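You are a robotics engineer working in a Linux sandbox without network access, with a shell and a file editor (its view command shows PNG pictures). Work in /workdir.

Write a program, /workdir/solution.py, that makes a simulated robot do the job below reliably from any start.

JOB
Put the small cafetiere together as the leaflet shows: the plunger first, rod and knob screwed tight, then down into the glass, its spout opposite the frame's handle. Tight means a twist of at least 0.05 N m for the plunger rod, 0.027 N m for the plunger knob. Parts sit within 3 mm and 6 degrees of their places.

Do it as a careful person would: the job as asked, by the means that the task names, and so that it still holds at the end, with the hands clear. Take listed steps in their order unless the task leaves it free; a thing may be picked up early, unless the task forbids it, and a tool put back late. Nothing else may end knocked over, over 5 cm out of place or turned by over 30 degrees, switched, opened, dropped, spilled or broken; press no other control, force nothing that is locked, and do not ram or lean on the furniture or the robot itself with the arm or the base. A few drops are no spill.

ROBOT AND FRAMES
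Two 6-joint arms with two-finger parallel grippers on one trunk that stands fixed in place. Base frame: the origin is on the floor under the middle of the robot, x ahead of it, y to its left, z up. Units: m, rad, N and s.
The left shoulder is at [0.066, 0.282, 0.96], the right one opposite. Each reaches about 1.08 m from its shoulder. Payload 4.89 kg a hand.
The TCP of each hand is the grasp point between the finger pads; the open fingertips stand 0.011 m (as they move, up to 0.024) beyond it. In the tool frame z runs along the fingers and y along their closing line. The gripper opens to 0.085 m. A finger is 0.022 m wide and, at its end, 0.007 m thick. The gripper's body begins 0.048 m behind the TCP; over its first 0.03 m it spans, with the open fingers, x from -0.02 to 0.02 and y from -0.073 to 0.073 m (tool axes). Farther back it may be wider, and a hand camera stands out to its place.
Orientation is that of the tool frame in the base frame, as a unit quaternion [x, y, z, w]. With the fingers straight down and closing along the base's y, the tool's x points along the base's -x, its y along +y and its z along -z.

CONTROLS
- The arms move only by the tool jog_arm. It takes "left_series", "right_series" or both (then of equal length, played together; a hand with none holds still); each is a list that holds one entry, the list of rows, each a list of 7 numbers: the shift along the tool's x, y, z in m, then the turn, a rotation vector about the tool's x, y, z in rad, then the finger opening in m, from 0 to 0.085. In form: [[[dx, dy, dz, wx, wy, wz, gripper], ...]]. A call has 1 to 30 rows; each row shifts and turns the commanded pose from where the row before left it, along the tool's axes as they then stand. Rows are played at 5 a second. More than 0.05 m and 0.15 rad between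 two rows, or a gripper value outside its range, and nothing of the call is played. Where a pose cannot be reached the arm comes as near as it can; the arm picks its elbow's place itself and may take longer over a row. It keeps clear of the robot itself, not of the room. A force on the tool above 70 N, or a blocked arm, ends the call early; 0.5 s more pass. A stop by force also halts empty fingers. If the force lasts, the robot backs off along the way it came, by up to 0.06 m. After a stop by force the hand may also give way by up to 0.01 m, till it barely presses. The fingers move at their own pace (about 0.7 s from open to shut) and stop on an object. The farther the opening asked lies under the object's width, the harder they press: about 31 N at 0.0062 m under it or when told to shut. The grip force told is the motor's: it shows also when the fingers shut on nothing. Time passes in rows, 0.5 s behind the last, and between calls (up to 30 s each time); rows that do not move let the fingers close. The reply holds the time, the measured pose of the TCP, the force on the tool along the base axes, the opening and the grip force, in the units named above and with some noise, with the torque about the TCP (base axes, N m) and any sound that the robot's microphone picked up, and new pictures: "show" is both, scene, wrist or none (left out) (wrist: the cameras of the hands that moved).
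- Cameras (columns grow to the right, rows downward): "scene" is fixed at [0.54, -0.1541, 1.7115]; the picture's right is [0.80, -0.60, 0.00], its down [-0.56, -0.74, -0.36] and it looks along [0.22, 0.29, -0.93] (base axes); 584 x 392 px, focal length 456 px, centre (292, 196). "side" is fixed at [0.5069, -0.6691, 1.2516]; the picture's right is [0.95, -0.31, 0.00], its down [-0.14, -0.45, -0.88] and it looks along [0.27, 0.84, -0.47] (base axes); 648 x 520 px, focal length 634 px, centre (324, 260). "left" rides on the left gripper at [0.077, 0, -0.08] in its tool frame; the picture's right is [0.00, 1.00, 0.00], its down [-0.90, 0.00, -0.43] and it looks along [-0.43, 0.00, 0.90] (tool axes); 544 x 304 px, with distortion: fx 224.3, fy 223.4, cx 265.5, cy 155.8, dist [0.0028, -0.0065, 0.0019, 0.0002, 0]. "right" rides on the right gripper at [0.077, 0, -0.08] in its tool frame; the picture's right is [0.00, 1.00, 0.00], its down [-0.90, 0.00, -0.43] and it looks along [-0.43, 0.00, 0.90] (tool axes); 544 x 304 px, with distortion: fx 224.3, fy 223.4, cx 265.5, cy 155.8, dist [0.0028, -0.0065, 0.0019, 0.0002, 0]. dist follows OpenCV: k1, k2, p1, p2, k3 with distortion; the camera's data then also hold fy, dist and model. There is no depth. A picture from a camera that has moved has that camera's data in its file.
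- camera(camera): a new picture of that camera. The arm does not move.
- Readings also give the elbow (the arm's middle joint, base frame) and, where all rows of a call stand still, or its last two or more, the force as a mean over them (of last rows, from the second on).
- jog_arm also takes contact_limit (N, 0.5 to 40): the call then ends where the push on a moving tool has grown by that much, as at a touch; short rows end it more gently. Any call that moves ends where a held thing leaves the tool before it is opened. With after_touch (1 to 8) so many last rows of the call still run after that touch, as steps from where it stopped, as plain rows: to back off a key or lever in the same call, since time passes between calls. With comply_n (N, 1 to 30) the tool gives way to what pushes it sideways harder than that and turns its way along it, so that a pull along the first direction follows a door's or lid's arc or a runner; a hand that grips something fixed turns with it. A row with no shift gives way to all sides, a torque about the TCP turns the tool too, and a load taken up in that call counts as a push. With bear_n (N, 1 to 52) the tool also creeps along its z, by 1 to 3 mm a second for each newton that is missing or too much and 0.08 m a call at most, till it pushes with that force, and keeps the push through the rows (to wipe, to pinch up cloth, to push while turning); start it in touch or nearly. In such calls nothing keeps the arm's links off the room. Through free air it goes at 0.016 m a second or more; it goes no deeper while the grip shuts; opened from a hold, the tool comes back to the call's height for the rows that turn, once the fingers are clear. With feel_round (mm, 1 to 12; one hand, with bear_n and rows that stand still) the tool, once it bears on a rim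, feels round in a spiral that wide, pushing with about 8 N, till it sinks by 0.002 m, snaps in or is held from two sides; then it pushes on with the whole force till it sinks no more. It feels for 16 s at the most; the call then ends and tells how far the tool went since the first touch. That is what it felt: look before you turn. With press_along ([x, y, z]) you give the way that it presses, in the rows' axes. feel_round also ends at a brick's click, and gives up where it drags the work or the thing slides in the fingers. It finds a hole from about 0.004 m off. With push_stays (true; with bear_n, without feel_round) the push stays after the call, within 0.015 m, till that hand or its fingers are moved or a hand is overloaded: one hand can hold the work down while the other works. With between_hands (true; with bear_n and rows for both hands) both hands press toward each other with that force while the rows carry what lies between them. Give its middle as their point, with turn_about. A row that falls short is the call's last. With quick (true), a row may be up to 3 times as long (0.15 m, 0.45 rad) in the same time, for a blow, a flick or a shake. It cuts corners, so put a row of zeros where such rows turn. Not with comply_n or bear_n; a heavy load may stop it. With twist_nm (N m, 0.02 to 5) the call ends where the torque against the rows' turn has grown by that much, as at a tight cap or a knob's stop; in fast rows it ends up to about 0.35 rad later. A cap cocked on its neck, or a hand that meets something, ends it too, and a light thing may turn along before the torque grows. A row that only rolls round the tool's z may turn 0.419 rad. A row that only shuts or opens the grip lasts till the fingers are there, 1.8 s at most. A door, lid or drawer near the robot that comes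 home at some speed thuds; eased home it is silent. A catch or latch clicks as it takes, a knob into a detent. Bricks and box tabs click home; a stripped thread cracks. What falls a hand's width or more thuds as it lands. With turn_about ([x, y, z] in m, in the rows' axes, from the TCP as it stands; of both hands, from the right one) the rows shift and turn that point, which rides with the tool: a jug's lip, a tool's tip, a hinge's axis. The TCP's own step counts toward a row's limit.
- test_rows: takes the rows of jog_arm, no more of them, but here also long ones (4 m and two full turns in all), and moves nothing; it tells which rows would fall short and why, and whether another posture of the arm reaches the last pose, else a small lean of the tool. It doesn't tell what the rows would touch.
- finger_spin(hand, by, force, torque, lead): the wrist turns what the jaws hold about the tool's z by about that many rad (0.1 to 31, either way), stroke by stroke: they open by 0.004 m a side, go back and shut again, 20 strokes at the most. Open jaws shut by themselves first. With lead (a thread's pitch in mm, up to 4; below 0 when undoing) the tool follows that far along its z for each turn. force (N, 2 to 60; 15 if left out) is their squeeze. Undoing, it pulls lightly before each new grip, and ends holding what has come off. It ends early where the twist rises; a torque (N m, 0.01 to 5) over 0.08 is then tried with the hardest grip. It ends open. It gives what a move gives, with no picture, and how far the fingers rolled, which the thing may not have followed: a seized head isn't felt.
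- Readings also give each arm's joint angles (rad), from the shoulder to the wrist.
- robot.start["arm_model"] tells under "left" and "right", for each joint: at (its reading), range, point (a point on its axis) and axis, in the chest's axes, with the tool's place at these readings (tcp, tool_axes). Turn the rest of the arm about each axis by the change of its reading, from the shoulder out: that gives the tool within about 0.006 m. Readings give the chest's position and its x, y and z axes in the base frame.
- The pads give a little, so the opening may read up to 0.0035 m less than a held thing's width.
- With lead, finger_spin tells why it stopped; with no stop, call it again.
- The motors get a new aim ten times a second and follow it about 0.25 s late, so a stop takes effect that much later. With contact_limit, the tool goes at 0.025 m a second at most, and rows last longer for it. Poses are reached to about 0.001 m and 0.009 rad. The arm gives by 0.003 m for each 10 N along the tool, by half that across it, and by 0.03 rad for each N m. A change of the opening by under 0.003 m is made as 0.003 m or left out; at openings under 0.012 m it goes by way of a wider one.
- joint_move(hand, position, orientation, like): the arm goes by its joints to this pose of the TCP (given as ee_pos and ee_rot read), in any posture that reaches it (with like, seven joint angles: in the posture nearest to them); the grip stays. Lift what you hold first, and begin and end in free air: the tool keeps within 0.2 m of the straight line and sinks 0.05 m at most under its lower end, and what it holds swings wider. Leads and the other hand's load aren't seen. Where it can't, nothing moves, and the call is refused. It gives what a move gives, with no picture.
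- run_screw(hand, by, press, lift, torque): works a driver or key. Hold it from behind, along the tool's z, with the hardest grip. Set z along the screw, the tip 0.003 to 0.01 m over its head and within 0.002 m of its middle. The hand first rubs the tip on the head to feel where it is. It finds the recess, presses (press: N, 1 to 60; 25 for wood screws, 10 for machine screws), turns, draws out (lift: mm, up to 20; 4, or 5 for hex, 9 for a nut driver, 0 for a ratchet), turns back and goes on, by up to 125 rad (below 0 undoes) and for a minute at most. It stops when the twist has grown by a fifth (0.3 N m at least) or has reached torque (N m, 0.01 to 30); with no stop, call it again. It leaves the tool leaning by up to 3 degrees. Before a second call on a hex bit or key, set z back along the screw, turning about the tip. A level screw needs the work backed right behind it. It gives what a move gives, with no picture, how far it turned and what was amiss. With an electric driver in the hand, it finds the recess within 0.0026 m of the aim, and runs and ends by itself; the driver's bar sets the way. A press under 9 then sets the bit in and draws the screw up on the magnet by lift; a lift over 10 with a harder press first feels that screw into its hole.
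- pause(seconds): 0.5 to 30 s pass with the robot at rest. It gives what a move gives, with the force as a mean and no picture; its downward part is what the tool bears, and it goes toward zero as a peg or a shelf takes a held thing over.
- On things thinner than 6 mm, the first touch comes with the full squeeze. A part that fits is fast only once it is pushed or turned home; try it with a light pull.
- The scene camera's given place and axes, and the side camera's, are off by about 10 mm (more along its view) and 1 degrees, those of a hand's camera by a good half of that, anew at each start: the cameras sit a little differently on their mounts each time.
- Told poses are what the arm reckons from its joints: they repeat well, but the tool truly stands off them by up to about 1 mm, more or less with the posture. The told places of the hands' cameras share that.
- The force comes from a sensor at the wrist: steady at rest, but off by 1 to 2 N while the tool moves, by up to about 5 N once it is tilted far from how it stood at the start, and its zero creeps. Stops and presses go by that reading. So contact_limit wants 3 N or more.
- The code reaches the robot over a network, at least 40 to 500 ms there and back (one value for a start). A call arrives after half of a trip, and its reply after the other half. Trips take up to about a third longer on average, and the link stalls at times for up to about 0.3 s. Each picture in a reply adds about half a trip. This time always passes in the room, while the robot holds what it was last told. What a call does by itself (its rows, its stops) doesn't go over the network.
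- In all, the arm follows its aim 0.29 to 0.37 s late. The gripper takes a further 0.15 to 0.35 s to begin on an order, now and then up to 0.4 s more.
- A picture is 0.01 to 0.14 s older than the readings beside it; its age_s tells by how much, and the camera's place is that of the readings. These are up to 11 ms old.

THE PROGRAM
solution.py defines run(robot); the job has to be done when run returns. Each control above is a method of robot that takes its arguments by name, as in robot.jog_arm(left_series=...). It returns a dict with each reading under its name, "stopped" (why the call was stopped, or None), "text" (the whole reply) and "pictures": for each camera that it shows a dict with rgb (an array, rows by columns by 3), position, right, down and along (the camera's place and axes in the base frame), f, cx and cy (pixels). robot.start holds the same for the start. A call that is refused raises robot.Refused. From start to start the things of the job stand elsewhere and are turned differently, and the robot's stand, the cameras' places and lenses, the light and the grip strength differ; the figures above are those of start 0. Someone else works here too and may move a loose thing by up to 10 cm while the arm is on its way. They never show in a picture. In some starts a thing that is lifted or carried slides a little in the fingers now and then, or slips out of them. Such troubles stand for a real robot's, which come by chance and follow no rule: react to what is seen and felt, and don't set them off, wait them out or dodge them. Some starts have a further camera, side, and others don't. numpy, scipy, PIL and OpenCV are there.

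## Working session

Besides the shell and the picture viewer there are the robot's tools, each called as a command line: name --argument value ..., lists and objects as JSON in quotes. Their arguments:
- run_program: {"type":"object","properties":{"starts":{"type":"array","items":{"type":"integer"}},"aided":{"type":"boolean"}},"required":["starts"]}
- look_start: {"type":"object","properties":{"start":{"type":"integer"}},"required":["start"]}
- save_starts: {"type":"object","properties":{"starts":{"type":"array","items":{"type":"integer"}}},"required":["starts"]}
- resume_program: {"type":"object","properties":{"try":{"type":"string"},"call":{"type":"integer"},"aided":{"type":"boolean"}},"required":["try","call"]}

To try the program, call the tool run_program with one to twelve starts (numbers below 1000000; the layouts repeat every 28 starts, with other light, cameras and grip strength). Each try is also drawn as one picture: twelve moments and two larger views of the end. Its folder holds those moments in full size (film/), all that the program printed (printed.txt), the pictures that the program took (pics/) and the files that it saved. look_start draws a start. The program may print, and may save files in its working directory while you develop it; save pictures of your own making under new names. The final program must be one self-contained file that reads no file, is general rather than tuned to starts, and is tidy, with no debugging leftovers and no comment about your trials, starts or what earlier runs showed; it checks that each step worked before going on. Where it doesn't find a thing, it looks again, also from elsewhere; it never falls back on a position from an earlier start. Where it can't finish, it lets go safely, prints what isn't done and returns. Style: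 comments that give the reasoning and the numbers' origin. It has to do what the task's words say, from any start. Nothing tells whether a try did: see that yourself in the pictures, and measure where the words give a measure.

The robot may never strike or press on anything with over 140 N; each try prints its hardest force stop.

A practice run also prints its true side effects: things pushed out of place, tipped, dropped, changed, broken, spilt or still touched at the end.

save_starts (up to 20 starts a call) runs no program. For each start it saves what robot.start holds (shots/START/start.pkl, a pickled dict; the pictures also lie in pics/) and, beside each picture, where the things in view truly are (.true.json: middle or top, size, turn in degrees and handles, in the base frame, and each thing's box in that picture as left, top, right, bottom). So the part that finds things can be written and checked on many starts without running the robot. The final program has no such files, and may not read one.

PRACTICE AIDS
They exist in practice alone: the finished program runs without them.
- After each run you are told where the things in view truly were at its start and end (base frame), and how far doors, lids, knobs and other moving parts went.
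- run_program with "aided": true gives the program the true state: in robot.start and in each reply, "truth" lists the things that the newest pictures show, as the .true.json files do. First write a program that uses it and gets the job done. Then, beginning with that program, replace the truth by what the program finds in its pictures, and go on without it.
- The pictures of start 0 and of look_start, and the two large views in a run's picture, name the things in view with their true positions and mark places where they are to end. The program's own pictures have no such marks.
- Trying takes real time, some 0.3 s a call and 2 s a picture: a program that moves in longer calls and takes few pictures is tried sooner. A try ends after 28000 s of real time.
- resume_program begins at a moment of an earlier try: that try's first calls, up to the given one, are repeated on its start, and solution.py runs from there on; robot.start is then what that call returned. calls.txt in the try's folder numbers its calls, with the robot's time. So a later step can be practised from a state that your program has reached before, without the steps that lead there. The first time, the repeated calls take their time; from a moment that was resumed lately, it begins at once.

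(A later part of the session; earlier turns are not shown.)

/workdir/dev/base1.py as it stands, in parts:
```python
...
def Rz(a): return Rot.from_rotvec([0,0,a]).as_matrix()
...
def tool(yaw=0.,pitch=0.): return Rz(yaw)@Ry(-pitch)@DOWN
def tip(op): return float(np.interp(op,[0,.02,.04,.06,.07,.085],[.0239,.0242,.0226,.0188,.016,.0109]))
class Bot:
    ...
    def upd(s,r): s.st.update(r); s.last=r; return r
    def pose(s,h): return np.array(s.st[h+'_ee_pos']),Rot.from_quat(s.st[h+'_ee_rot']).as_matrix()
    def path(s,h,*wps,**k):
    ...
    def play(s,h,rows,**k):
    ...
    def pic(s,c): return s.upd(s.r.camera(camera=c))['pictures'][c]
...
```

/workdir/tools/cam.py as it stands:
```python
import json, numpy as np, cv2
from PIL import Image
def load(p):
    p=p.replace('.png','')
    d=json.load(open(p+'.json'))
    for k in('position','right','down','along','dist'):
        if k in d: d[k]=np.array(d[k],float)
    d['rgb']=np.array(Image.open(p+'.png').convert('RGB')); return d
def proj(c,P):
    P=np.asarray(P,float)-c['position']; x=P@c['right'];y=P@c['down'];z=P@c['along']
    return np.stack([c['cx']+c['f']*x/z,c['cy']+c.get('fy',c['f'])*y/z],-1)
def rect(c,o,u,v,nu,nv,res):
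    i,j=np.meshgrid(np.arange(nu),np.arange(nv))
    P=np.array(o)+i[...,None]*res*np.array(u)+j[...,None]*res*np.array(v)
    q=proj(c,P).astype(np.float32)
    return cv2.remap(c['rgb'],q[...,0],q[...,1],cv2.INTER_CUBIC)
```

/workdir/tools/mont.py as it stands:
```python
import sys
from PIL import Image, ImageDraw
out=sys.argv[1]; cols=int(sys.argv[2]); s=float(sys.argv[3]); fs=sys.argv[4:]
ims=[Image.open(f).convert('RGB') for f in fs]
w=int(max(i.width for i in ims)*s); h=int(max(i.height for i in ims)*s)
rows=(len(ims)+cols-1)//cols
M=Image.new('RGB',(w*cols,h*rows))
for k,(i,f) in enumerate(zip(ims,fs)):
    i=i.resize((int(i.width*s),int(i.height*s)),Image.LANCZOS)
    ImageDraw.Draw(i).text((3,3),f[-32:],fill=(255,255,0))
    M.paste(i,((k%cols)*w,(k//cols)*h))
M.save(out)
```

View /workdir/start0/pics/000_scene.png

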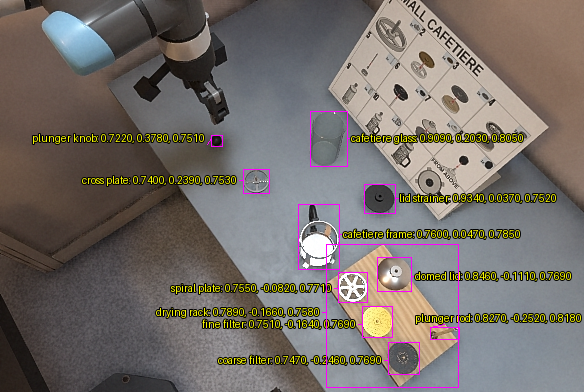

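View /workdir/start0/pics/000_side.png

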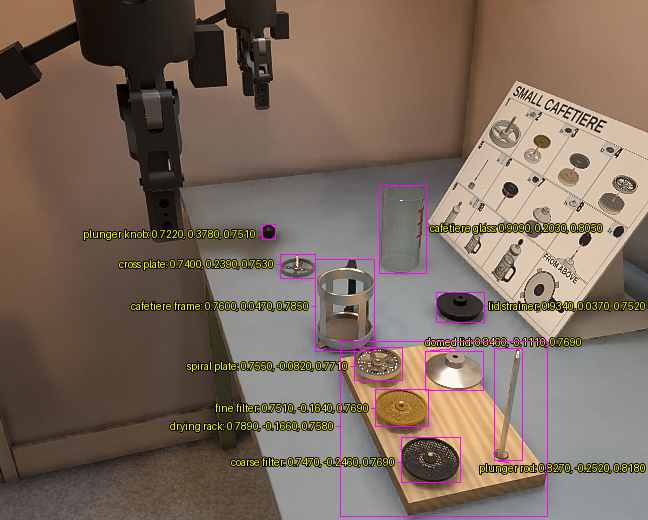

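```bash
cd /workdir; python tools/mont.py view/a.png 3 1 $(ls runs/009_start5/pics/*_left.png runs/009_start5/pics/*_right.png | grep -v 000_ | sort); python - <<'E'
import json,glob,numpy as np
names=['cross plate','plunger knob','lid strainer','domed lid','cafetiere glass','cafetiere frame','plunger rod','fine filter','drying rack']
print('   ',*[f'{n[-8:]:>17s}' for n in names])
for s in range(28):
    T={}
    for f in glob.glob(f'shots/{s}/pics/*.true.json'):
        for t in json.load(open(f))['things']: T[t['name']]=t
    print(f'{s:2d} ',*[(f"{T[n]['centre'][0]:.2f},{T[n]['centre'][1]:+.2f},{T[n]['yaw']:+4.0f}{'*' if T[n]['tilt']>2 else ' '} " if n in T else ' '*17) for n in names])
E
```

```text
             ss plate          ger knob          strainer          omed lid          re glass          re frame          nger rod          e filter          ing rack
 0  0.74,+0.24, +58   0.72,+0.38, -76   0.93,+0.04, -27   0.85,-0.11,  -2   0.91,+0.20,+132   0.76,+0.05, +63   0.83,-0.25, +87   0.75,-0.16, +87   0.79,-0.17, -93  
 1  1.00,-0.00, -86   0.85,+0.04, +51   0.89,-0.11,+119   1.02,-0.26, -87   0.85,+0.15,  +9   0.80,+0.27,-151   0.84,-0.23, +74   0.78,-0.13, +74                    
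 2  0.65,-0.12, -91   0.71,+0.14, -62   0.93,-0.03, +65   0.92,-0.14, +77   0.88,+0.38, -48   0.87,+0.23, -47   0.81,-0.20, +92   0.73,-0.12, +92   0.77,-0.12, -88  
 3  0.84,+0.15,+166   0.85,+0.36,-149   0.65,-0.13, -57   0.91,-0.13, -87   0.83,+0.27,+155   0.70,+0.28, +83   0.82,-0.16, +90   0.74,-0.07, +90   0.78,-0.07, -90  
 4  0.67,+0.30, +43   0.93,+0.17,+174   0.69,-0.14, -67   0.98,-0.15,+133   0.72,+0.10,+106   0.82,+0.26,  -3   0.87,-0.22, +92   0.79,-0.14, +92                    
 5  0.91,+0.17, -87   0.81,+0.14,-154   0.97,+0.01, -30   0.86,-0.17,+157*  0.89,+0.44,  -6   0.75,+0.28,-166   0.79,-0.18, +74   0.74,-0.07, +74   0.78,-0.08,-106  
 6  0.67,+0.16,-106   0.65,+0.33,+161   0.91,+0.15, -77   0.80,-0.20,-155   0.68,+0.50,+178   0.81,+0.48, +92   0.82,-0.11, +90   0.74,-0.03, +90   0.78,-0.03, -90  
 7  0.69,+0.10,-105   0.69,+0.26, +63   0.63,-0.01, +88   0.65,-0.19, -89   0.79,+0.41, +44   0.83,+0.21, -69   0.82,-0.22, +60   0.79,-0.11, +60                    
 8  0.74,+0.36,+108   0.66,+0.02, +87   0.63,+0.15,+175   0.93,+0.07, -43   0.90,+0.32, -23   0.78,+0.14, -32   0.82,-0.21, +89   0.74,-0.12, +89   0.78,-0.13, -91  
 9  0.77,+0.14, -91   0.73,+0.22,+127   0.97,-0.17, -64   0.95,-0.36,-113   0.75,+0.37, +65   0.86,+0.32, +81   0.87,-0.31, +92   0.79,-0.23, +92   0.83,-0.23, -88  
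10  0.91,+0.23, +87   0.90,+0.33, -78   0.98,+0.11, -43   0.80,-0.31,+165   0.85,+0.49, -19   0.72,+0.18, +84   0.83,-0.21, +84   0.76,-0.12, +84   0.80,-0.12, -96  
11  0.93,-0.02,-170   0.62,+0.22, +42   0.92,+0.10, +79   0.66,-0.03,+104   0.75,+0.08,-149   0.82,+0.26,-176   0.83,-0.23, +90   0.75,-0.14, +90   0.79,-0.14, -90  
12  0.74,+0.18,-118   0.73,-0.01, -35   0.68,-0.15,-167   0.97,-0.02,+148   0.74,+0.31, +70   0.91,+0.14,  -5   0.95,-0.29, +89   0.87,-0.21, +89   0.91,-0.21, -91  
13  0.89,+0.18,  +6   0.77,+0.44,-135   0.92,+0.28, +53   1.01,+0.09, -36   0.80,+0.17,  -7   0.94,+0.49,-153   0.92,-0.11, +85   0.85,-0.02, +85                    
14  0.84,+0.44,-179   0.67,+0.34,+175   0.74,-0.19,  +4   0.69,+0.16,  -2   0.74,+0.41, +11   0.87,+0.28,+139   0.91,-0.04, +83   0.84,+0.06, +83                    
15  0.77,+0.13,-151   0.80,+0.28,-156   0.97,+0.00,-131   0.69,-0.06,+120   0.68,+0.33, +28   0.94,+0.19, -26   0.87,-0.21, +90   0.79,-0.12, +90                    
16  0.72,+0.15, +68   0.63,-0.08, +43   0.73,+0.02,-130   0.93,-0.06, +52   0.81,+0.30, -54   0.87,+0.11, -54   0.83,-0.30,+100   0.73,-0.23,+100   0.77,-0.22, -80  
17  0.97,-0.17,-136   0.72,+0.09, +11   0.80,-0.11, -34   0.72,-0.34,-100   0.80,+0.25, -18   0.90,+0.09,-113   0.75,-0.24, +71   0.70,-0.13, +71   0.74,-0.14,-109  
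18  0.88,-0.12,+178   0.93,+0.21, +43   0.63,+0.25, -52   0.68,+0.12, +60   0.66,+0.44,-156   0.82,+0.17,+174   0.76,-0.17, +80   0.70,-0.08, +80   0.73,-0.08,-100  
19  0.70,-0.22,-126   0.70,-0.01, +51   0.97,-0.07, +43   0.70,-0.10,-145   0.85,+0.28,+133   0.89,+0.07,+179   0.87,-0.31, +90   0.79,-0.23, +90   0.83,-0.23, -90  
20  0.76,+0.05, +51   0.77,+0.22, -46   0.63,+0.12,+158   0.92,-0.12, -52*  0.71,+0.31, +24   0.89,+0.10,+141   0.80,-0.28, +68   0.76,-0.18, +68   0.79,-0.19,-112  
21  0.69,+0.20, -18   0.74,-0.03,-152   0.83,-0.11, +96*  0.93,-0.20,-168   0.94,+0.26,-110   0.75,+0.05, -10   0.79,-0.34, +93   0.70,-0.26, +93   0.74,-0.26, -87  
22  0.89,+0.07,+121   0.80,+0.36, +38   0.90,-0.25, -92   0.66,-0.13,+166   0.68,+0.18,  -7   0.91,+0.24, +57   0.82,-0.21, +90   0.74,-0.12, +90   0.78,-0.12, -90  
23  0.65,-0.14, +70   0.74,+0.34, +41   0.71,+0.19, -13   0.63,+0.05, +44   0.94,+0.27,+139   0.87,+0.13,-114   0.83,-0.25, +91   0.74,-0.17, +91   0.78,-0.17, -89  
24  0.90,+0.27, -33   0.76,+0.23,-154   0.91,+0.16, +47   0.73,-0.17,-112   0.96,-0.02,-174   0.75,+0.01,-101   0.94,-0.30, +88   0.87,-0.21, +88                    
25  0.77,+0.28, +35   0.83,+0.19, -11   0.76,+0.10,  +2   0.68,-0.10,-130   0.85,+0.41,+127   0.93,+0.17, -70   0.89,-0.21, +68   0.85,-0.10, +68   0.88,-0.11,-112  
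26  0.93,-0.10,+136   0.76,+0.11, +14   0.69,+0.29, +44   0.90,+0.10, +72   0.81,+0.42,-140   0.94,+0.23, +84   0.80,-0.16, +92   0.72,-0.08, +92   0.75,-0.08, -88  
27  0.85,+0.07, -36   0.82,+0.42, +35   0.87,+0.17, -79   0.85,-0.26, +12   0.63,+0.32,+169   0.71,+0.15,-179   0.79,-0.23, +80   0.72,-0.13, +80   0.76,-0.14,-100  
```

View /workdir/view/a.png

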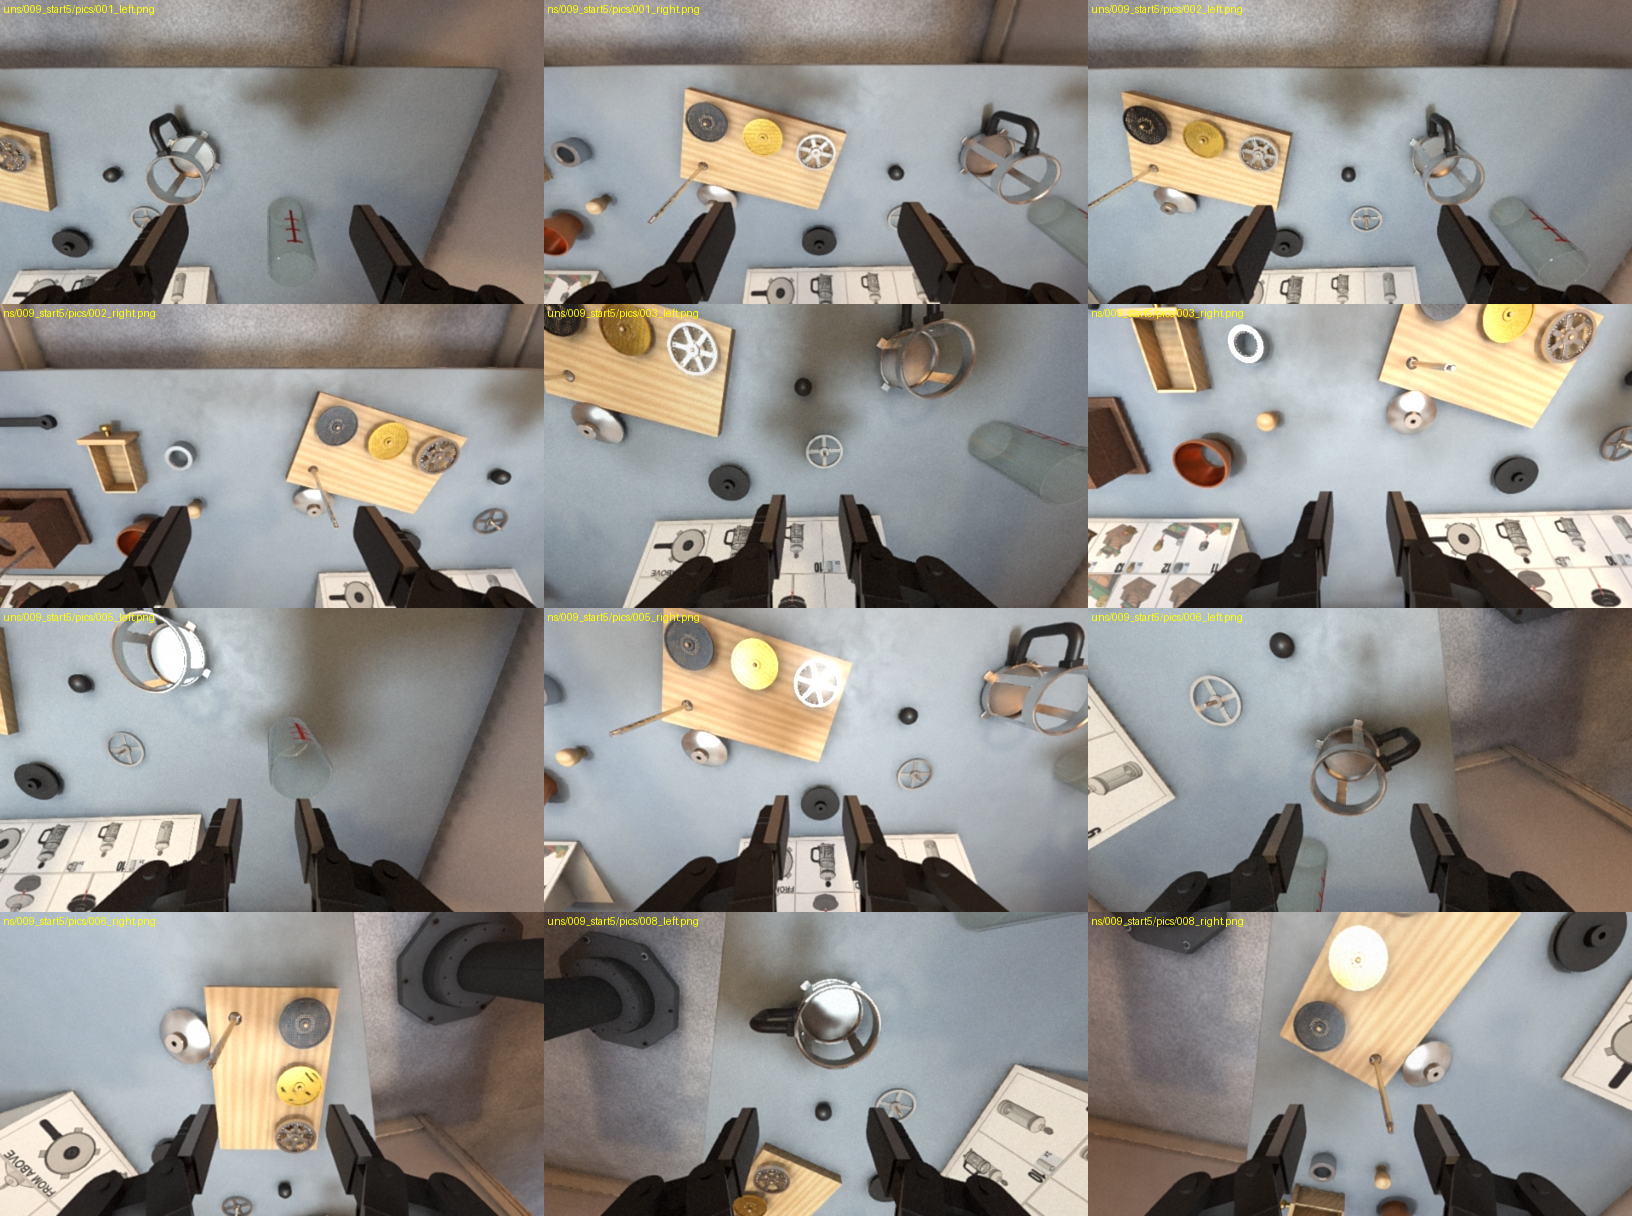

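```bash
cd /workdir; grep -v "^  *$" runs/008_start7/printed.txt | cut -c1-210 | sed -n '17,44p;100,135p'
```

```text
     plate [0.686, 0.099, 0.753] -110/0 r rod [0.686, 0.099, 0.833] 89/0 w 320
back t 148.4 z 0.8968 dp [-0.5, -0.2, 4.0] dr [-0.0, 1.0, 5.0] q7 -2.897 F [-0.1, 0.2, -0.1] Tz 0.02 op 0.006  
fwd t 152.6 z 0.8959 dp [0.2, -0.0, 6.8] dr [-1.0, 1.0, 13.0] q7 2.892 F [-0.8, 0.0, 5.4] Tz 0.04 op 0.006  
     plate [0.686, 0.099, 0.753] -111/0 r rod [0.686, 0.099, 0.832] 117/0 w 383
back t 158.5 z 0.9004 dp [-0.2, -0.3, 4.5] dr [-0.0, -1.0, 4.0] q7 -2.892 F [-0.4, -0.1, 0.2] Tz 0.0 op 0.006  
fwd t 161.0 z 0.9001 dp [0.2, -0.2, 0.0] dr [0.0, 0.0, 0.0] q7 -1.623 F [-0.6, 0.5, 0.9] Tz 0.0 op 0.006 stopped in row 5 (right hand): the torque grew by the amount 
     plate [0.687, 0.099, 0.753] -114/0 r rod [0.687, 0.099, 0.832] 52/0 w 429
back t 164.8 z 0.9001 dp [0.2, -0.2, 0.0] dr [-1.0, -1.0, 6.0] q7 -2.906 F [-0.2, 0.0, -0.2] Tz 0.02 op 0.006  
push t 165.9 z 0.9 dp [0.3, -0.0, 4.9] dr [1.0, -0.0, 6.0] q7 -2.906 F [-1.1, -0.8, 8.5] Tz 0.01 op 0.006  
tight t 167.1 z 0.8999 dp [0.5, 0.2, 4.8] dr [2.0, -4.0, 7.0] q7 -2.806 F [-1.3, -1.0, 8.3] Tz 0.05 op 0.006  
     plate [0.687, 0.099, 0.753] -114/0 r rod [0.687, 0.099, 0.832] 52/0 w 457
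tight t 168.3 z 0.8998 dp [0.7, 0.3, 4.7] dr [-1.0, -4.0, 5.0] q7 -2.705 F [-1.3, -0.5, 8.0] Tz 0.04 op 0.0056  
     plate [0.687, 0.099, 0.753] -114/0 r rod [0.687, 0.099, 0.832] 52/0 w 466
tight t 169.4 z 0.8996 dp [0.5, 0.2, 4.5] dr [1.0, -10.0, 13.0] q7 -2.611 F [-0.9, 0.5, 8.9] Tz 0.05 op 0.006  
     plate [0.687, 0.099, 0.753] -115/0 r rod [0.687, 0.099, 0.832] 51/0 w 473
tight t 170.6 z 0.8995 dp [0.5, 0.1, 4.4] dr [2.0, -6.0, 11.0] q7 -2.51 F [-0.8, 0.5, 8.7] Tz 0.07 op 0.006  
     plate [0.687, 0.099, 0.753] -116/0 r rod [0.687, 0.099, 0.832] 51/0 w 480
tight t 171.8 z 0.8994 dp [0.5, -0.0, 4.3] dr [-2.0, -4.0, 8.0] q7 -2.409 F [0.0, 0.8, 6.7] Tz 0.02 op 0.006  
     plate [0.687, 0.099, 0.753] -116/0 r rod [0.687, 0.099, 0.832] 50/0 w 485
open t 173.8 z 0.8994 dp [0.5, -0.1, 0.0] dr [-2.0, -4.0, 6.0] q7 -2.407 F [-0.1, -0.6, 0.2] Tz 0.0 op 0.03  
     plate [0.687, 0.099, 0.753] -116/0 r rod [0.687, 0.099, 0.832] 50/0 w 491
grip t 184.8 z 0.7837 dp [1.5, -0.6, -0.0] dr [-3.0, -3.0, 5.0] q7 -0.086 F [0.9, -1.2, 0.1] Tz 0.14 op 0.0187  
     ainer [0.634, -0.015, 0.753] 88/0 w 513
over t 187.7 z 0.9684 dp [0.1, 0.7, -0.3] dr [-4.0, -1.0, 5.0] q7 0.021 F [0.9, -1.0, -0.4] Tz 0.12 op 0.0187  
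     ainer [0.686, 0.099, 0.937] 88/0 r rod [0.687, 0.099, 0.832] 50/0 w 523
peck t 191.7 z 0.9126 dp [0.6, 0.4, -1.1] dr [-3.0, -3.0, 3.0] q7 0.021 F [0.7, -1.4, 0.1] Tz 0.14 op 0.0187  
on t 191.7 z 0.9126 dp [0.6, 0.4, -1.1] dr [-3.0, -3.0, 3.0] q7 0.021 F [0.7, -1.4, 0.1] Tz 0.14 op 0.0187  
     ainer [0.687, 0.099, 0.881] 88/1 r rod [0.687, 0.099, 0.832] 50/0 w 541
     plate [0.688, 0.098, 0.753] -145/0 r rod [0.687, 0.099, 0.832] 2/0  knob [0.687, 0.099, 0.909] 23/0  knob [0.82, -0.38, 0.757] 90/0 w 1169
lift t 330.0 z 1.087 dp [0.8, 0.3, -0.5] dr [-1.0, -3.0, 10.0] q7 -0.002 F [-1.0, -0.9, -2.0] Tz -0.01 op 0.0232  
     plate [0.687, 0.098, 0.903] -145/0 ainer [0.687, 0.099, 0.936] 32/0 d lid [0.688, 0.099, 0.95] -135/0  knob [0.688, 0.099, 1.059] 22/0  knob [0.82, -0.38, 0.757] 90/0 w 1202
over glass t 333.7 z 1.0728 dp [-2.1, 1.4, 0.3] dr [-1.0, -3.0, 8.0] q7 -0.456 F [-0.8, -1.1, -1.7] Tz 0.02 op 0.0232  
     glass [0.786, 0.407, 0.805] 44/0 plate [0.784, 0.409, 0.888] -145/0  knob [0.784, 0.41, 1.044] 22/0  knob [0.82, -0.38, 0.757] 90/0 w 1232
in glass t 341.0 z 0.9417 dp [-1.2, 0.4, 0.0] dr [-1.0, -5.0, 8.0] q7 -0.454 F [-0.5, -0.8, 1.5] Tz 0.01 op 0.0232 stopped in row 29 (left hand): the force on the tool changed 
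     glass [0.786, 0.407, 0.805] 45/0 plate [0.786, 0.407, 0.758] -145/0 ainer [0.785, 0.408, 0.87] 33/0 d lid [0.785, 0.408, 0.884] -134/0  knob [0.785, 0.408, 0.914] 23/0  knob [0.82, -0.38, 0.757] 90/0 w 129
```

```bash
cd /workdir; python tools/mont.py view/a.png 3 1.1 runs/004_start0/pics/{002_left,004_left,006_left,009_left,011_left,014_left,017_left,019_left,021_left,025_right,027_right,029_right}.png
```

```text
(no output)
```

View /workdir/view/a.png

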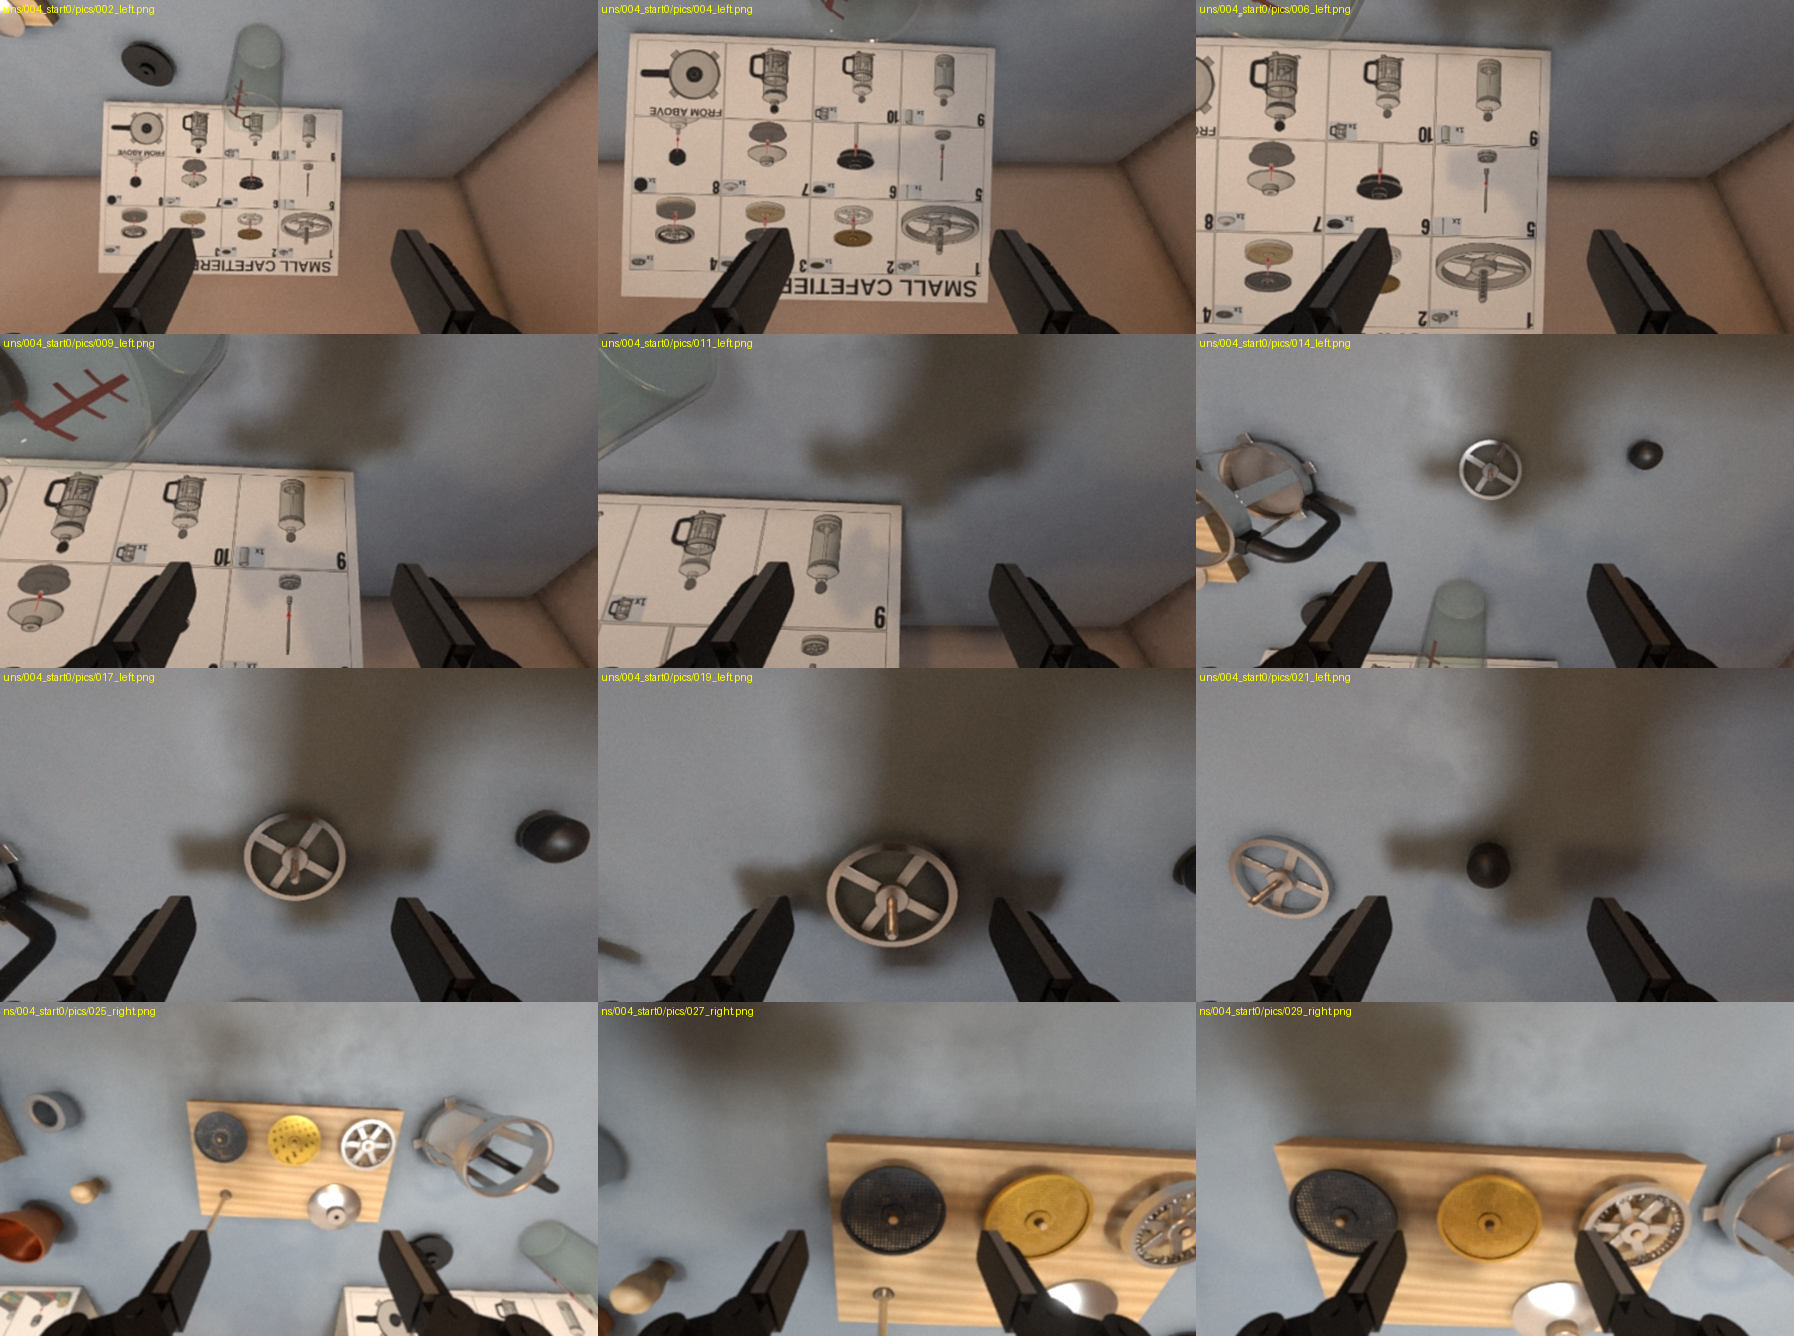

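```bash
cd /workdir; grep -v "^  *$" runs/008_start7/printed.txt | cut -c1-200 | sed -n '84,99p'; cut -c1-150 runs/008_start7/calls.txt | sed -n '186,200p'
```

```text
     r rod [0.687, 0.099, 0.832] 50/0  knob [0.687, 0.099, 0.91] 30/0  knob [0.82, -0.38, 0.757] 90/0 w 1043
back t 303.3 z 0.9347 dp [0.6, -0.1, 3.2] dr [1.0, 4.0, -1.0] q7 2.894 F [-1.0, 0.2, -0.3] Tz 0.01 op 0.0244  
fwd t 307.4 z 0.934 dp [0.8, 0.0, 6.2] dr [-4.0, 0.0, 6.0] q7 -2.892 F [-0.2, 0.3, 3.7] Tz 0.05 op 0.0244  
     r rod [0.687, 0.099, 0.832] 38/0  knob [0.687, 0.099, 0.909] 59/0  knob [0.82, -0.38, 0.757] 90/0 w 1089
back t 313.2 z 0.9374 dp [0.3, 0.3, 3.4] dr [-3.0, 3.0, -1.0] q7 2.89 F [-0.4, 0.5, 0.1] Tz 0.01 op 0.0232  
fwd t 314.7 z 0.9374 dp [0.6, 0.1, 0.0] dr [0.0, 0.0, 0.0] q7 2.632 F [-0.6, -1.2, 1.0] Tz -0.02 op 0.0232 stopped in row 4 (left hand): the torque grew by the amount  
     r rod [0.687, 0.099, 0.832] 20/0  knob [0.687, 0.099, 0.909] 44/0  knob [0.82, -0.38, 0.757] 90/0 w 1117
back t 317.3 z 0.9373 dp [0.6, 0.1, -0.1] dr [-2.0, 0.0, 11.0] q7 2.911 F [-0.3, 0.4, -0.1] Tz -0.02 op 0.0228  
push t 318.4 z 0.9372 dp [0.8, 0.0, 3.8] dr [-1.0, -2.0, 11.0] q7 2.911 F [-1.0, 0.7, 8.3] Tz -0.01 op 0.0228  
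tight t 319.6 z 0.9375 dp [1.2, -0.1, 4.1] dr [-1.0, -2.0, 13.0] q7 2.815 F [-0.6, 0.4, 8.9] Tz 0.05 op 0.0228  
     plate [0.687, 0.099, 0.753] -131/0 r rod [0.688, 0.099, 0.832] 19/0  knob [0.688, 0.099, 0.909] 40/0  knob [0.82, -0.38, 0.757] 90/0 w 1145
tight t 320.8 z 0.9375 dp [1.6, -0.2, 4.1] dr [0.0, -5.0, 14.0] q7 2.716 F [-1.0, -0.1, 8.4] Tz 0.07 op 0.0228  
     plate [0.688, 0.099, 0.753] -134/0 r rod [0.688, 0.099, 0.832] 13/0  knob [0.688, 0.099, 0.909] 34/0  knob [0.82, -0.38, 0.757] 90/0 w 1153
tight t 321.9 z 0.9375 dp [1.1, 0.0, 4.1] dr [-4.0, -5.0, 10.0] q7 2.611 F [-1.3, -0.7, 7.2] Tz 0.05 op 0.0228  
     plate [0.688, 0.099, 0.753] -139/0 r rod [0.688, 0.099, 0.832] 8/0  knob [0.688, 0.099, 0.909] 28/0  knob [0.82, -0.38, 0.757] 90/0 w 1161
tight t 323.1 z 0.9375 dp [1.0, 0.0, 4.1] dr [-3.0, -7.0, 14.0] q7 2.513 F [-0.6, -1.0, 7.4] Tz 0.07 op 0.0228  
```

```bash
cd /workdir; wc -l runs/008_start7/calls.txt; tail -22 runs/008_start7/calls.txt | cut -c1-170; head -3 runs/008_start7/calls.txt | cut -c1-200
```

```text
167 runs/008_start7/calls.txt
146 292.7 s jog_arm
147 297.3 s jog_arm
148 303.3 s jog_arm
149 307.4 s jog_arm
150 313.2 s jog_arm
151 314.7 s jog_arm
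152 317.3 s jog_arm
153 318.4 s jog_arm
154 319.6 s jog_arm
155 320.8 s jog_arm
156 321.9 s jog_arm
157 323.1 s jog_arm
158 324.9 s jog_arm
159 328.2 s jog_arm
160 330.0 s jog_arm
161 330.3 s camera
162 330.8 s camera
163 333.7 s jog_arm
164 334.0 s camera
165 341.0 s jog_arm
166 341.3 s camera
167 341.8 s camera
1 2.5 s jog_arm
2 4.0 s jog_arm
3 4.3 s camera
```

```bash
cd /workdir; cat > dev/e7.py <<'E'
def run(robot):
    b=Bot(robot); h='left'; b.op[h]=0.0; b.pic('side')
    def rel():
        y=[b.T(n)['yaw'] for n in('cross plate','plunger rod','plunger knob')]
        return f"plate {y[0]:.0f} rod-plate {(y[1]-y[0])%360:.0f} knob-rod {(y[2]-y[1])%360:.0f}"
    def snd(): 
        t=b.last['text']; i=t.lower().find('sound'); return t[i:i+60] if i>=0 else ''
    def go(rows,**k): return b.upd(robot.jog_arm(left_series=[rows],**k))
    for N in(6,12,18,25,35,48):
        go([[0]*7]*8,bear_n=N,push_stays=True); T=[];F=[]
        for k in range(7):
            r=go([[0,0,0,0,0,0.1,0]],bear_n=N,push_stays=True); T.append(r[h+'_wrist_torque'][2]); F.append(r[h+'_contact_force'][2])
            if snd() or r['stopped']: print('  !',snd(),r['stopped'])
        print('N',N,'t',r['time'],'F',np.round(np.mean(F),1),'T',T,'mean',np.round(np.mean(T[2:]),3),rel(),'z',r[h+'_ee_pos'][2],'q7',r[h+'_joint angles'][6])
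        if N==18:
            for lim in(.04,.07,.1,.14):
                go([[0,0,0,0,0,-0.04,0]],bear_n=N,push_stays=True); t0=b.last[h+'_wrist_torque'][2]; q=b.last[h+'_joint angles'][6]
                r=go([[0,0,0,0,0,0.05,0]]*5,bear_n=N,push_stays=True,twist_nm=lim); print('   lim',lim,'from',t0,'to',r[h+'_wrist_torque'][2],'F',r[h+'_contact_force'][2],'dq',round(q-r[h+'_joint angles'][6],3),bool(r['stopped']),rel())
    print(b.last['text'][-500:])
E
cat dev/base1.py dev/e7.py > solution.py
```

```text
(no output)
```

resume_program --try "runs/008_start7" --call 157 --aided true

```text
start 7: the program ran to its end; ended at 401 s after 57 calls; force stops 0; side effects: press knob is still touched; picture: runs/010_start7/film.png
truly, at the start (base frame, m): cafetiere frame middle [0.832, 0.212, 0.785], turned -69.0 degrees; cafetiere glass middle [0.786, 0.407, 0.805], turned 44.0 degrees; cross plate middle [0.686, 0.099, 0.753], turned -105.0 degrees; fine filter middle [0.793, -0.108, 0.769], turned 60.0 degrees; coarse filter middle [0.751, -0.179, 0.769], turned 60.0 degrees; spiral plate middle [0.835, -0.038, 0.771], turned 60.0 degrees; lid strainer middle [0.634, -0.014, 0.752], turned 88.0 degrees; domed lid middle [0.648, -0.186, 0.752], turned -89.0 degrees; plunger rod middle [0.819, -0.222, 0.818], turned 60.0 degrees; plunger knob middle [0.691, 0.264, 0.751], turned 63.0 degrees; ring burr middle [0.72, -0.39, 0.752], turned 90.0 degrees; grounds drawer middle [0.721, -0.49, 0.76], turned -90.0 degrees
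truly, at the end (base frame, m): cafetiere frame middle [0.832, 0.212, 0.785], turned -69.0 degrees; cafetiere glass middle [0.786, 0.407, 0.805], turned 44.0 degrees; cross plate middle [0.698, 0.092, 0.753], turned 169.0 degrees; fine filter middle [0.699, 0.092, 0.747], turned -27.0 degrees; coarse filter middle [0.699, 0.092, 0.75], turned -36.0 degrees; spiral plate middle [0.699, 0.093, 0.755], turned -29.0 degrees; lid strainer middle [0.698, 0.092, 0.786], turned -37.0 degrees; domed lid middle [0.699, 0.091, 0.8], turned 156.0 degrees; plunger rod middle [0.698, 0.092, 0.832], turned -67.0 degrees; plunger knob middle [0.698, 0.092, 0.909], turned -54.0 degrees; ring burr middle [0.72, -0.39, 0.752], turned 90.0 degrees; drying rack middle [0.825, -0.128, 0.758], turned -120.0 degrees; crank knob middle [0.82, -0.38, 0.757], turned 90.0 degrees; grounds drawer middle [0.721, -0.49, 0.76], turned -90.0 degrees; bean hopper middle [0.88, -0.48, 0.763], turned 90.0 degrees
N 6 t 333.7 F 6.2 T [0.03, 0.04, 0.02, 0.04, 0.03, 0.01, 0.02] mean 0.024 plate -142 rod-plate 151 knob-rod 13 z 0.9447 q7 1.963
N 12 t 344.7 F 12.1 T [0.02, 0.06, 0.05, 0.04, 0.06, 0.05, 0.05] mean 0.05 plate -152 rod-plate 149 knob-rod 13 z 0.9447 q7 1.264
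N 18 t 356.1 F 18.1 T [0.07, 0.08, 0.05, 0.04, 0.08, 0.05, 0.05] mean 0.054 plate -164 rod-plate 146 knob-rod 13 z 0.9447 q7 0.565
   lim 0.04 from -0.01 to 0.0 F 0.5 dq 0.01 True plate -164 rod-plate 146 knob-rod 13
   lim 0.07 from -0.02 to 0.0 F 0.8 dq 0.023 True plate -164 rod-plate 146 knob-rod 14
   lim 0.1 from -0.02 to 0.01 F 2.0 dq 0.234 True plate -166 rod-plate 146 knob-rod 13
   lim 0.14 from -0.02 to 0.1 F 20.3 dq 0.243 False plate -170 rod-plate 145 knob-rod 14
N 25 t 379.6 F 25.0 T [0.09, 0.08, 0.07, 0.09, 0.1, 0.05, 0.04] mean 0.07 plate -178 rod-plate 141 knob-rod 14 z 0.9447 q7 -0.492
N 35 t 390.4 F 35.1 T [0.14, 0.12, 0.12, 0.13, 0.14, 0.15, 0.15] mean 0.138 plate 175 rod-plate 133 knob-rod 13 z 0.9446 q7 -1.194
N 48 t 401.2 F 48.3 T [0.24, 0.2, 0.21, 0.21, 0.22, 0.21, 0.25] mean 0.22 plate 169 rod-plate 124 knob-rod 13 z 0.9444 q7 -1.892
 1.3229]
right_ee_pos: [0.6017, -0.2507, 1.001]
right_ee_rot: [-0.003, 1.0, 0.0, -0.001]
right_contact_force: [-0.5, -0.2, 0.0]
right_wrist_torque: [0.04, -0.1, 0.02]
right_opening: 0.0404
right_grasp_force: 0.0
right_joint angles: [0.065, 0.201, 0.0, 1.719, 1.916, 1.571, 0.059]
right_elbow: [0.1439, -0.408, 1.376]
left joints allow a turn about the tool's z of: [1.047, -4.887]
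chest position: [-0.001, -0.0002, 0.9599]
chest axes: [[1.0, 0.0, 0.0011], [0.0, 1.0, 0.0002], [-0.0011, -0.0002, 1.0]]
```

```bash
cd /workdir
python - <<'E'
import sys; sys.path.insert(0,'tools')
from cam import *
import glob
ims=[]
for f in ['runs/008_start7/pics/122_right','runs/008_start7/pics/129_right','runs/008_start7/pics/132_right','runs/008_start7/pics/088_side','runs/008_start7/pics/198_side','runs/008_start7/pics/204_side']:
    c=load(f); o=np.array([0.687,0.099,0.74]) if '204' not in f else np.array([0.786,0.407,0.74])
    if '198' in f: o[2]=0.89
    d=o-c['position']; d[2]=0; d/=np.linalg.norm(d); u=np.array([d[1],-d[0],0])
    im=rect(c,o-u*0.05+[0,0,0.19],u,[0,0,-1],280,600,0.00035)
    for z in range(0,20): cv2.line(im,(0,int((0.19-z*.01)/.00035)),(8,int((0.19-z*.01)/.00035)),(255,255,0))
    ims.append(im)
Image.fromarray(np.hstack(ims)).save('view/a.png')
E
```

```text
(no output)
```

View /workdir/view/a.png

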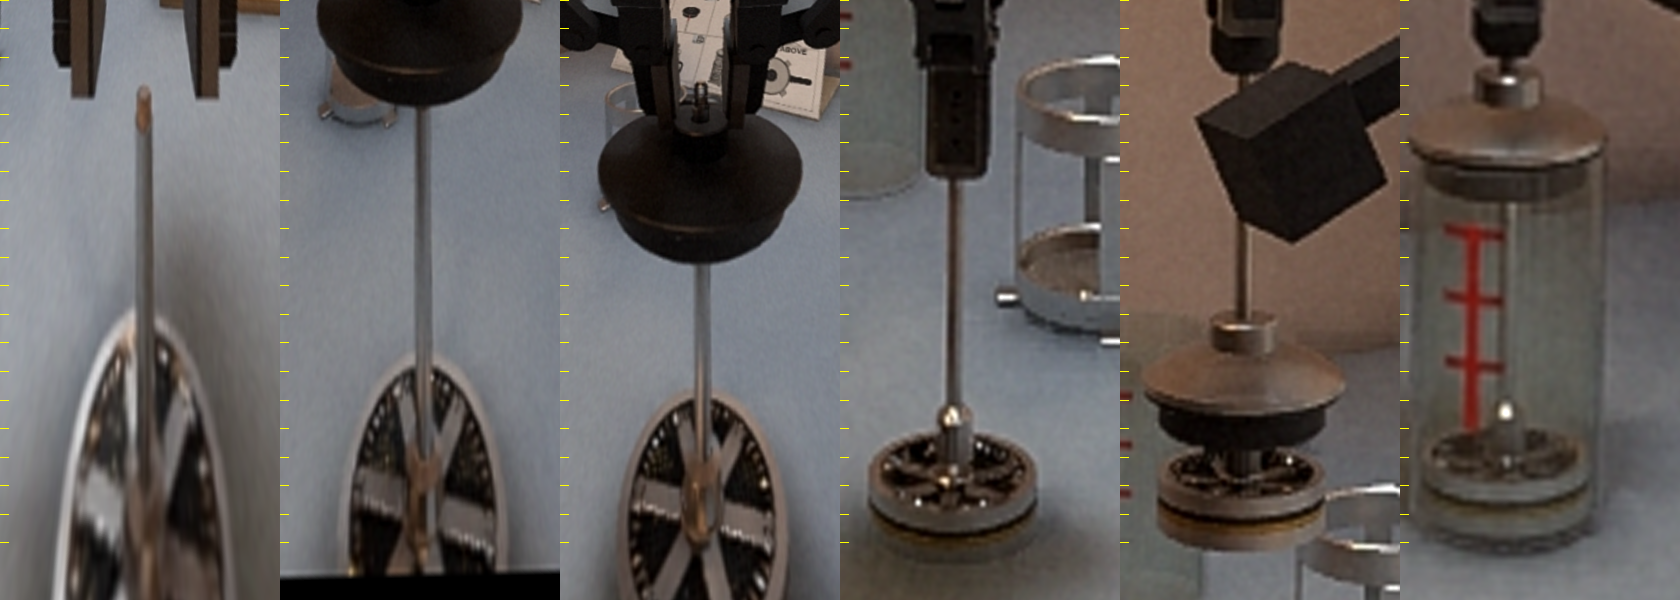

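```bash
cd /workdir; cat > dev/e8.py <<'E'
def run(robot):
    b=Bot(robot); h='right'; b.op[h]=0.0; b.pic('side')
    def rel():
        y=[b.T(n)['yaw'] for n in('cross plate','plunger rod')]
        return f"plate {y[0]:.0f} {b.T('cross plate')['centre'][:2]} rod-plate {(y[1]-y[0])%360:.0f} rodz {b.T('plunger rod')['centre'][2]}"
    def rep(tag): r=b.last; print(tag,'z',r[h+'_ee_pos'][2],'q7',r[h+'_joint angles'][6],'F',r[h+'_contact_force'],'T',r[h+'_wrist_torque'][2],'op',r[h+'_opening'],'STOP' if r['stopped'] else '',rel())
    def back(wide,to=-2.9):
        a=b.st[h+'_joint angles'][6]-to; n=int(np.ceil(abs(a)/0.41)); d=b.cmd[h][0][2]-b.pose(h)[0][2]
        b.play(h,[[0,0,d,0,0,0,0],[0,0,0,0,0,0,wide]]+[[0,0,0,0,0,-a/n,wide]]*n+[[0,0,0,0,0,0,0]])
    for k in range(9):
        a=2.9-b.st[h+'_joint angles'][6]; n=int(np.ceil(a/0.41))
        r=b.play(h,[[0,0,0.004,0,0,0,0]]+[[0,0,0.0001,0,0,a/n,0]]*n,twist_nm=0.035); rep('fwd'); back(0.013)
        if r['stopped'] and k>4: break
    def go(rows,**k):
        r=b.upd(robot.jog_arm(right_series=[rows],**k)); b.cmd[h]=b.pose(h); return r
    go([[0]*7]*6,bear_n=10); rep('push')
    go([[0,0,0,0,0,-0.1,0]]*10,bear_n=10); rep('undo')
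    for lim in(.02,.03,.04,.05,.06):
        go([[0]*7]*6+[[0,0,0,0,0,0.06,0]]*22,bear_n=10,twist_nm=lim); rep(f'lim {lim}')
    go([[0]*7]*6+[[0,0,0,0,0,0.4,0]]*4,bear_n=10); rep('fast')
    go([[0,0,0,0,0,0,0.03]]); b.op[h]=0.03; back(0.03,0.9); go([[0,0,0,0,0,0,0.03]]); b.op[h]=0.03
    c=np.array([*b.T('plunger rod')['centre'][:2],0.7605]); yaw=0.35; p=0.7; R=tool(yaw,p)
    corner=np.array([0.011,0,tip(.012)])
    b.path(h,(b.cmd[h][0]+[0,0,0.06],),(c+[0,0,0.16]-R@corner,R),(c+[0,0,0.03]-R@corner,R)); b.pic(h)
    b.path(h,(c-Rz(yaw)@[0.002,0,0]-R@corner,R,0.01),0.0); rep('socket'); b.pic(h); b.pic('side')
    ax=[float(x) for x in R.T@[0,0,-1.]]; about=[float(x) for x in R.T@(c-b.cmd[h][0])]
    row=lambda a:[0,0,0,*[a*x for x in ax],0]
    go([row(0)]*8,bear_n=18,press_along=ax); rep('push')
    go([row(-0.06)]*8,bear_n=18,press_along=ax,turn_about=about); rep('undo')
    for lim in(.03,.05,.07,.09,.11):
        go([row(0)]*8,bear_n=18,press_along=ax,push_stays=True); t0=b.last[h+'_wrist_torque'][2]
        go([row(0.04)]*10,bear_n=18,press_along=ax,turn_about=about,twist_nm=lim); rep(f'lim {lim} from {t0}')
    b.pic('side')
E
cat dev/base1.py dev/e8.py > solution.py
```

```text
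(no output)
```

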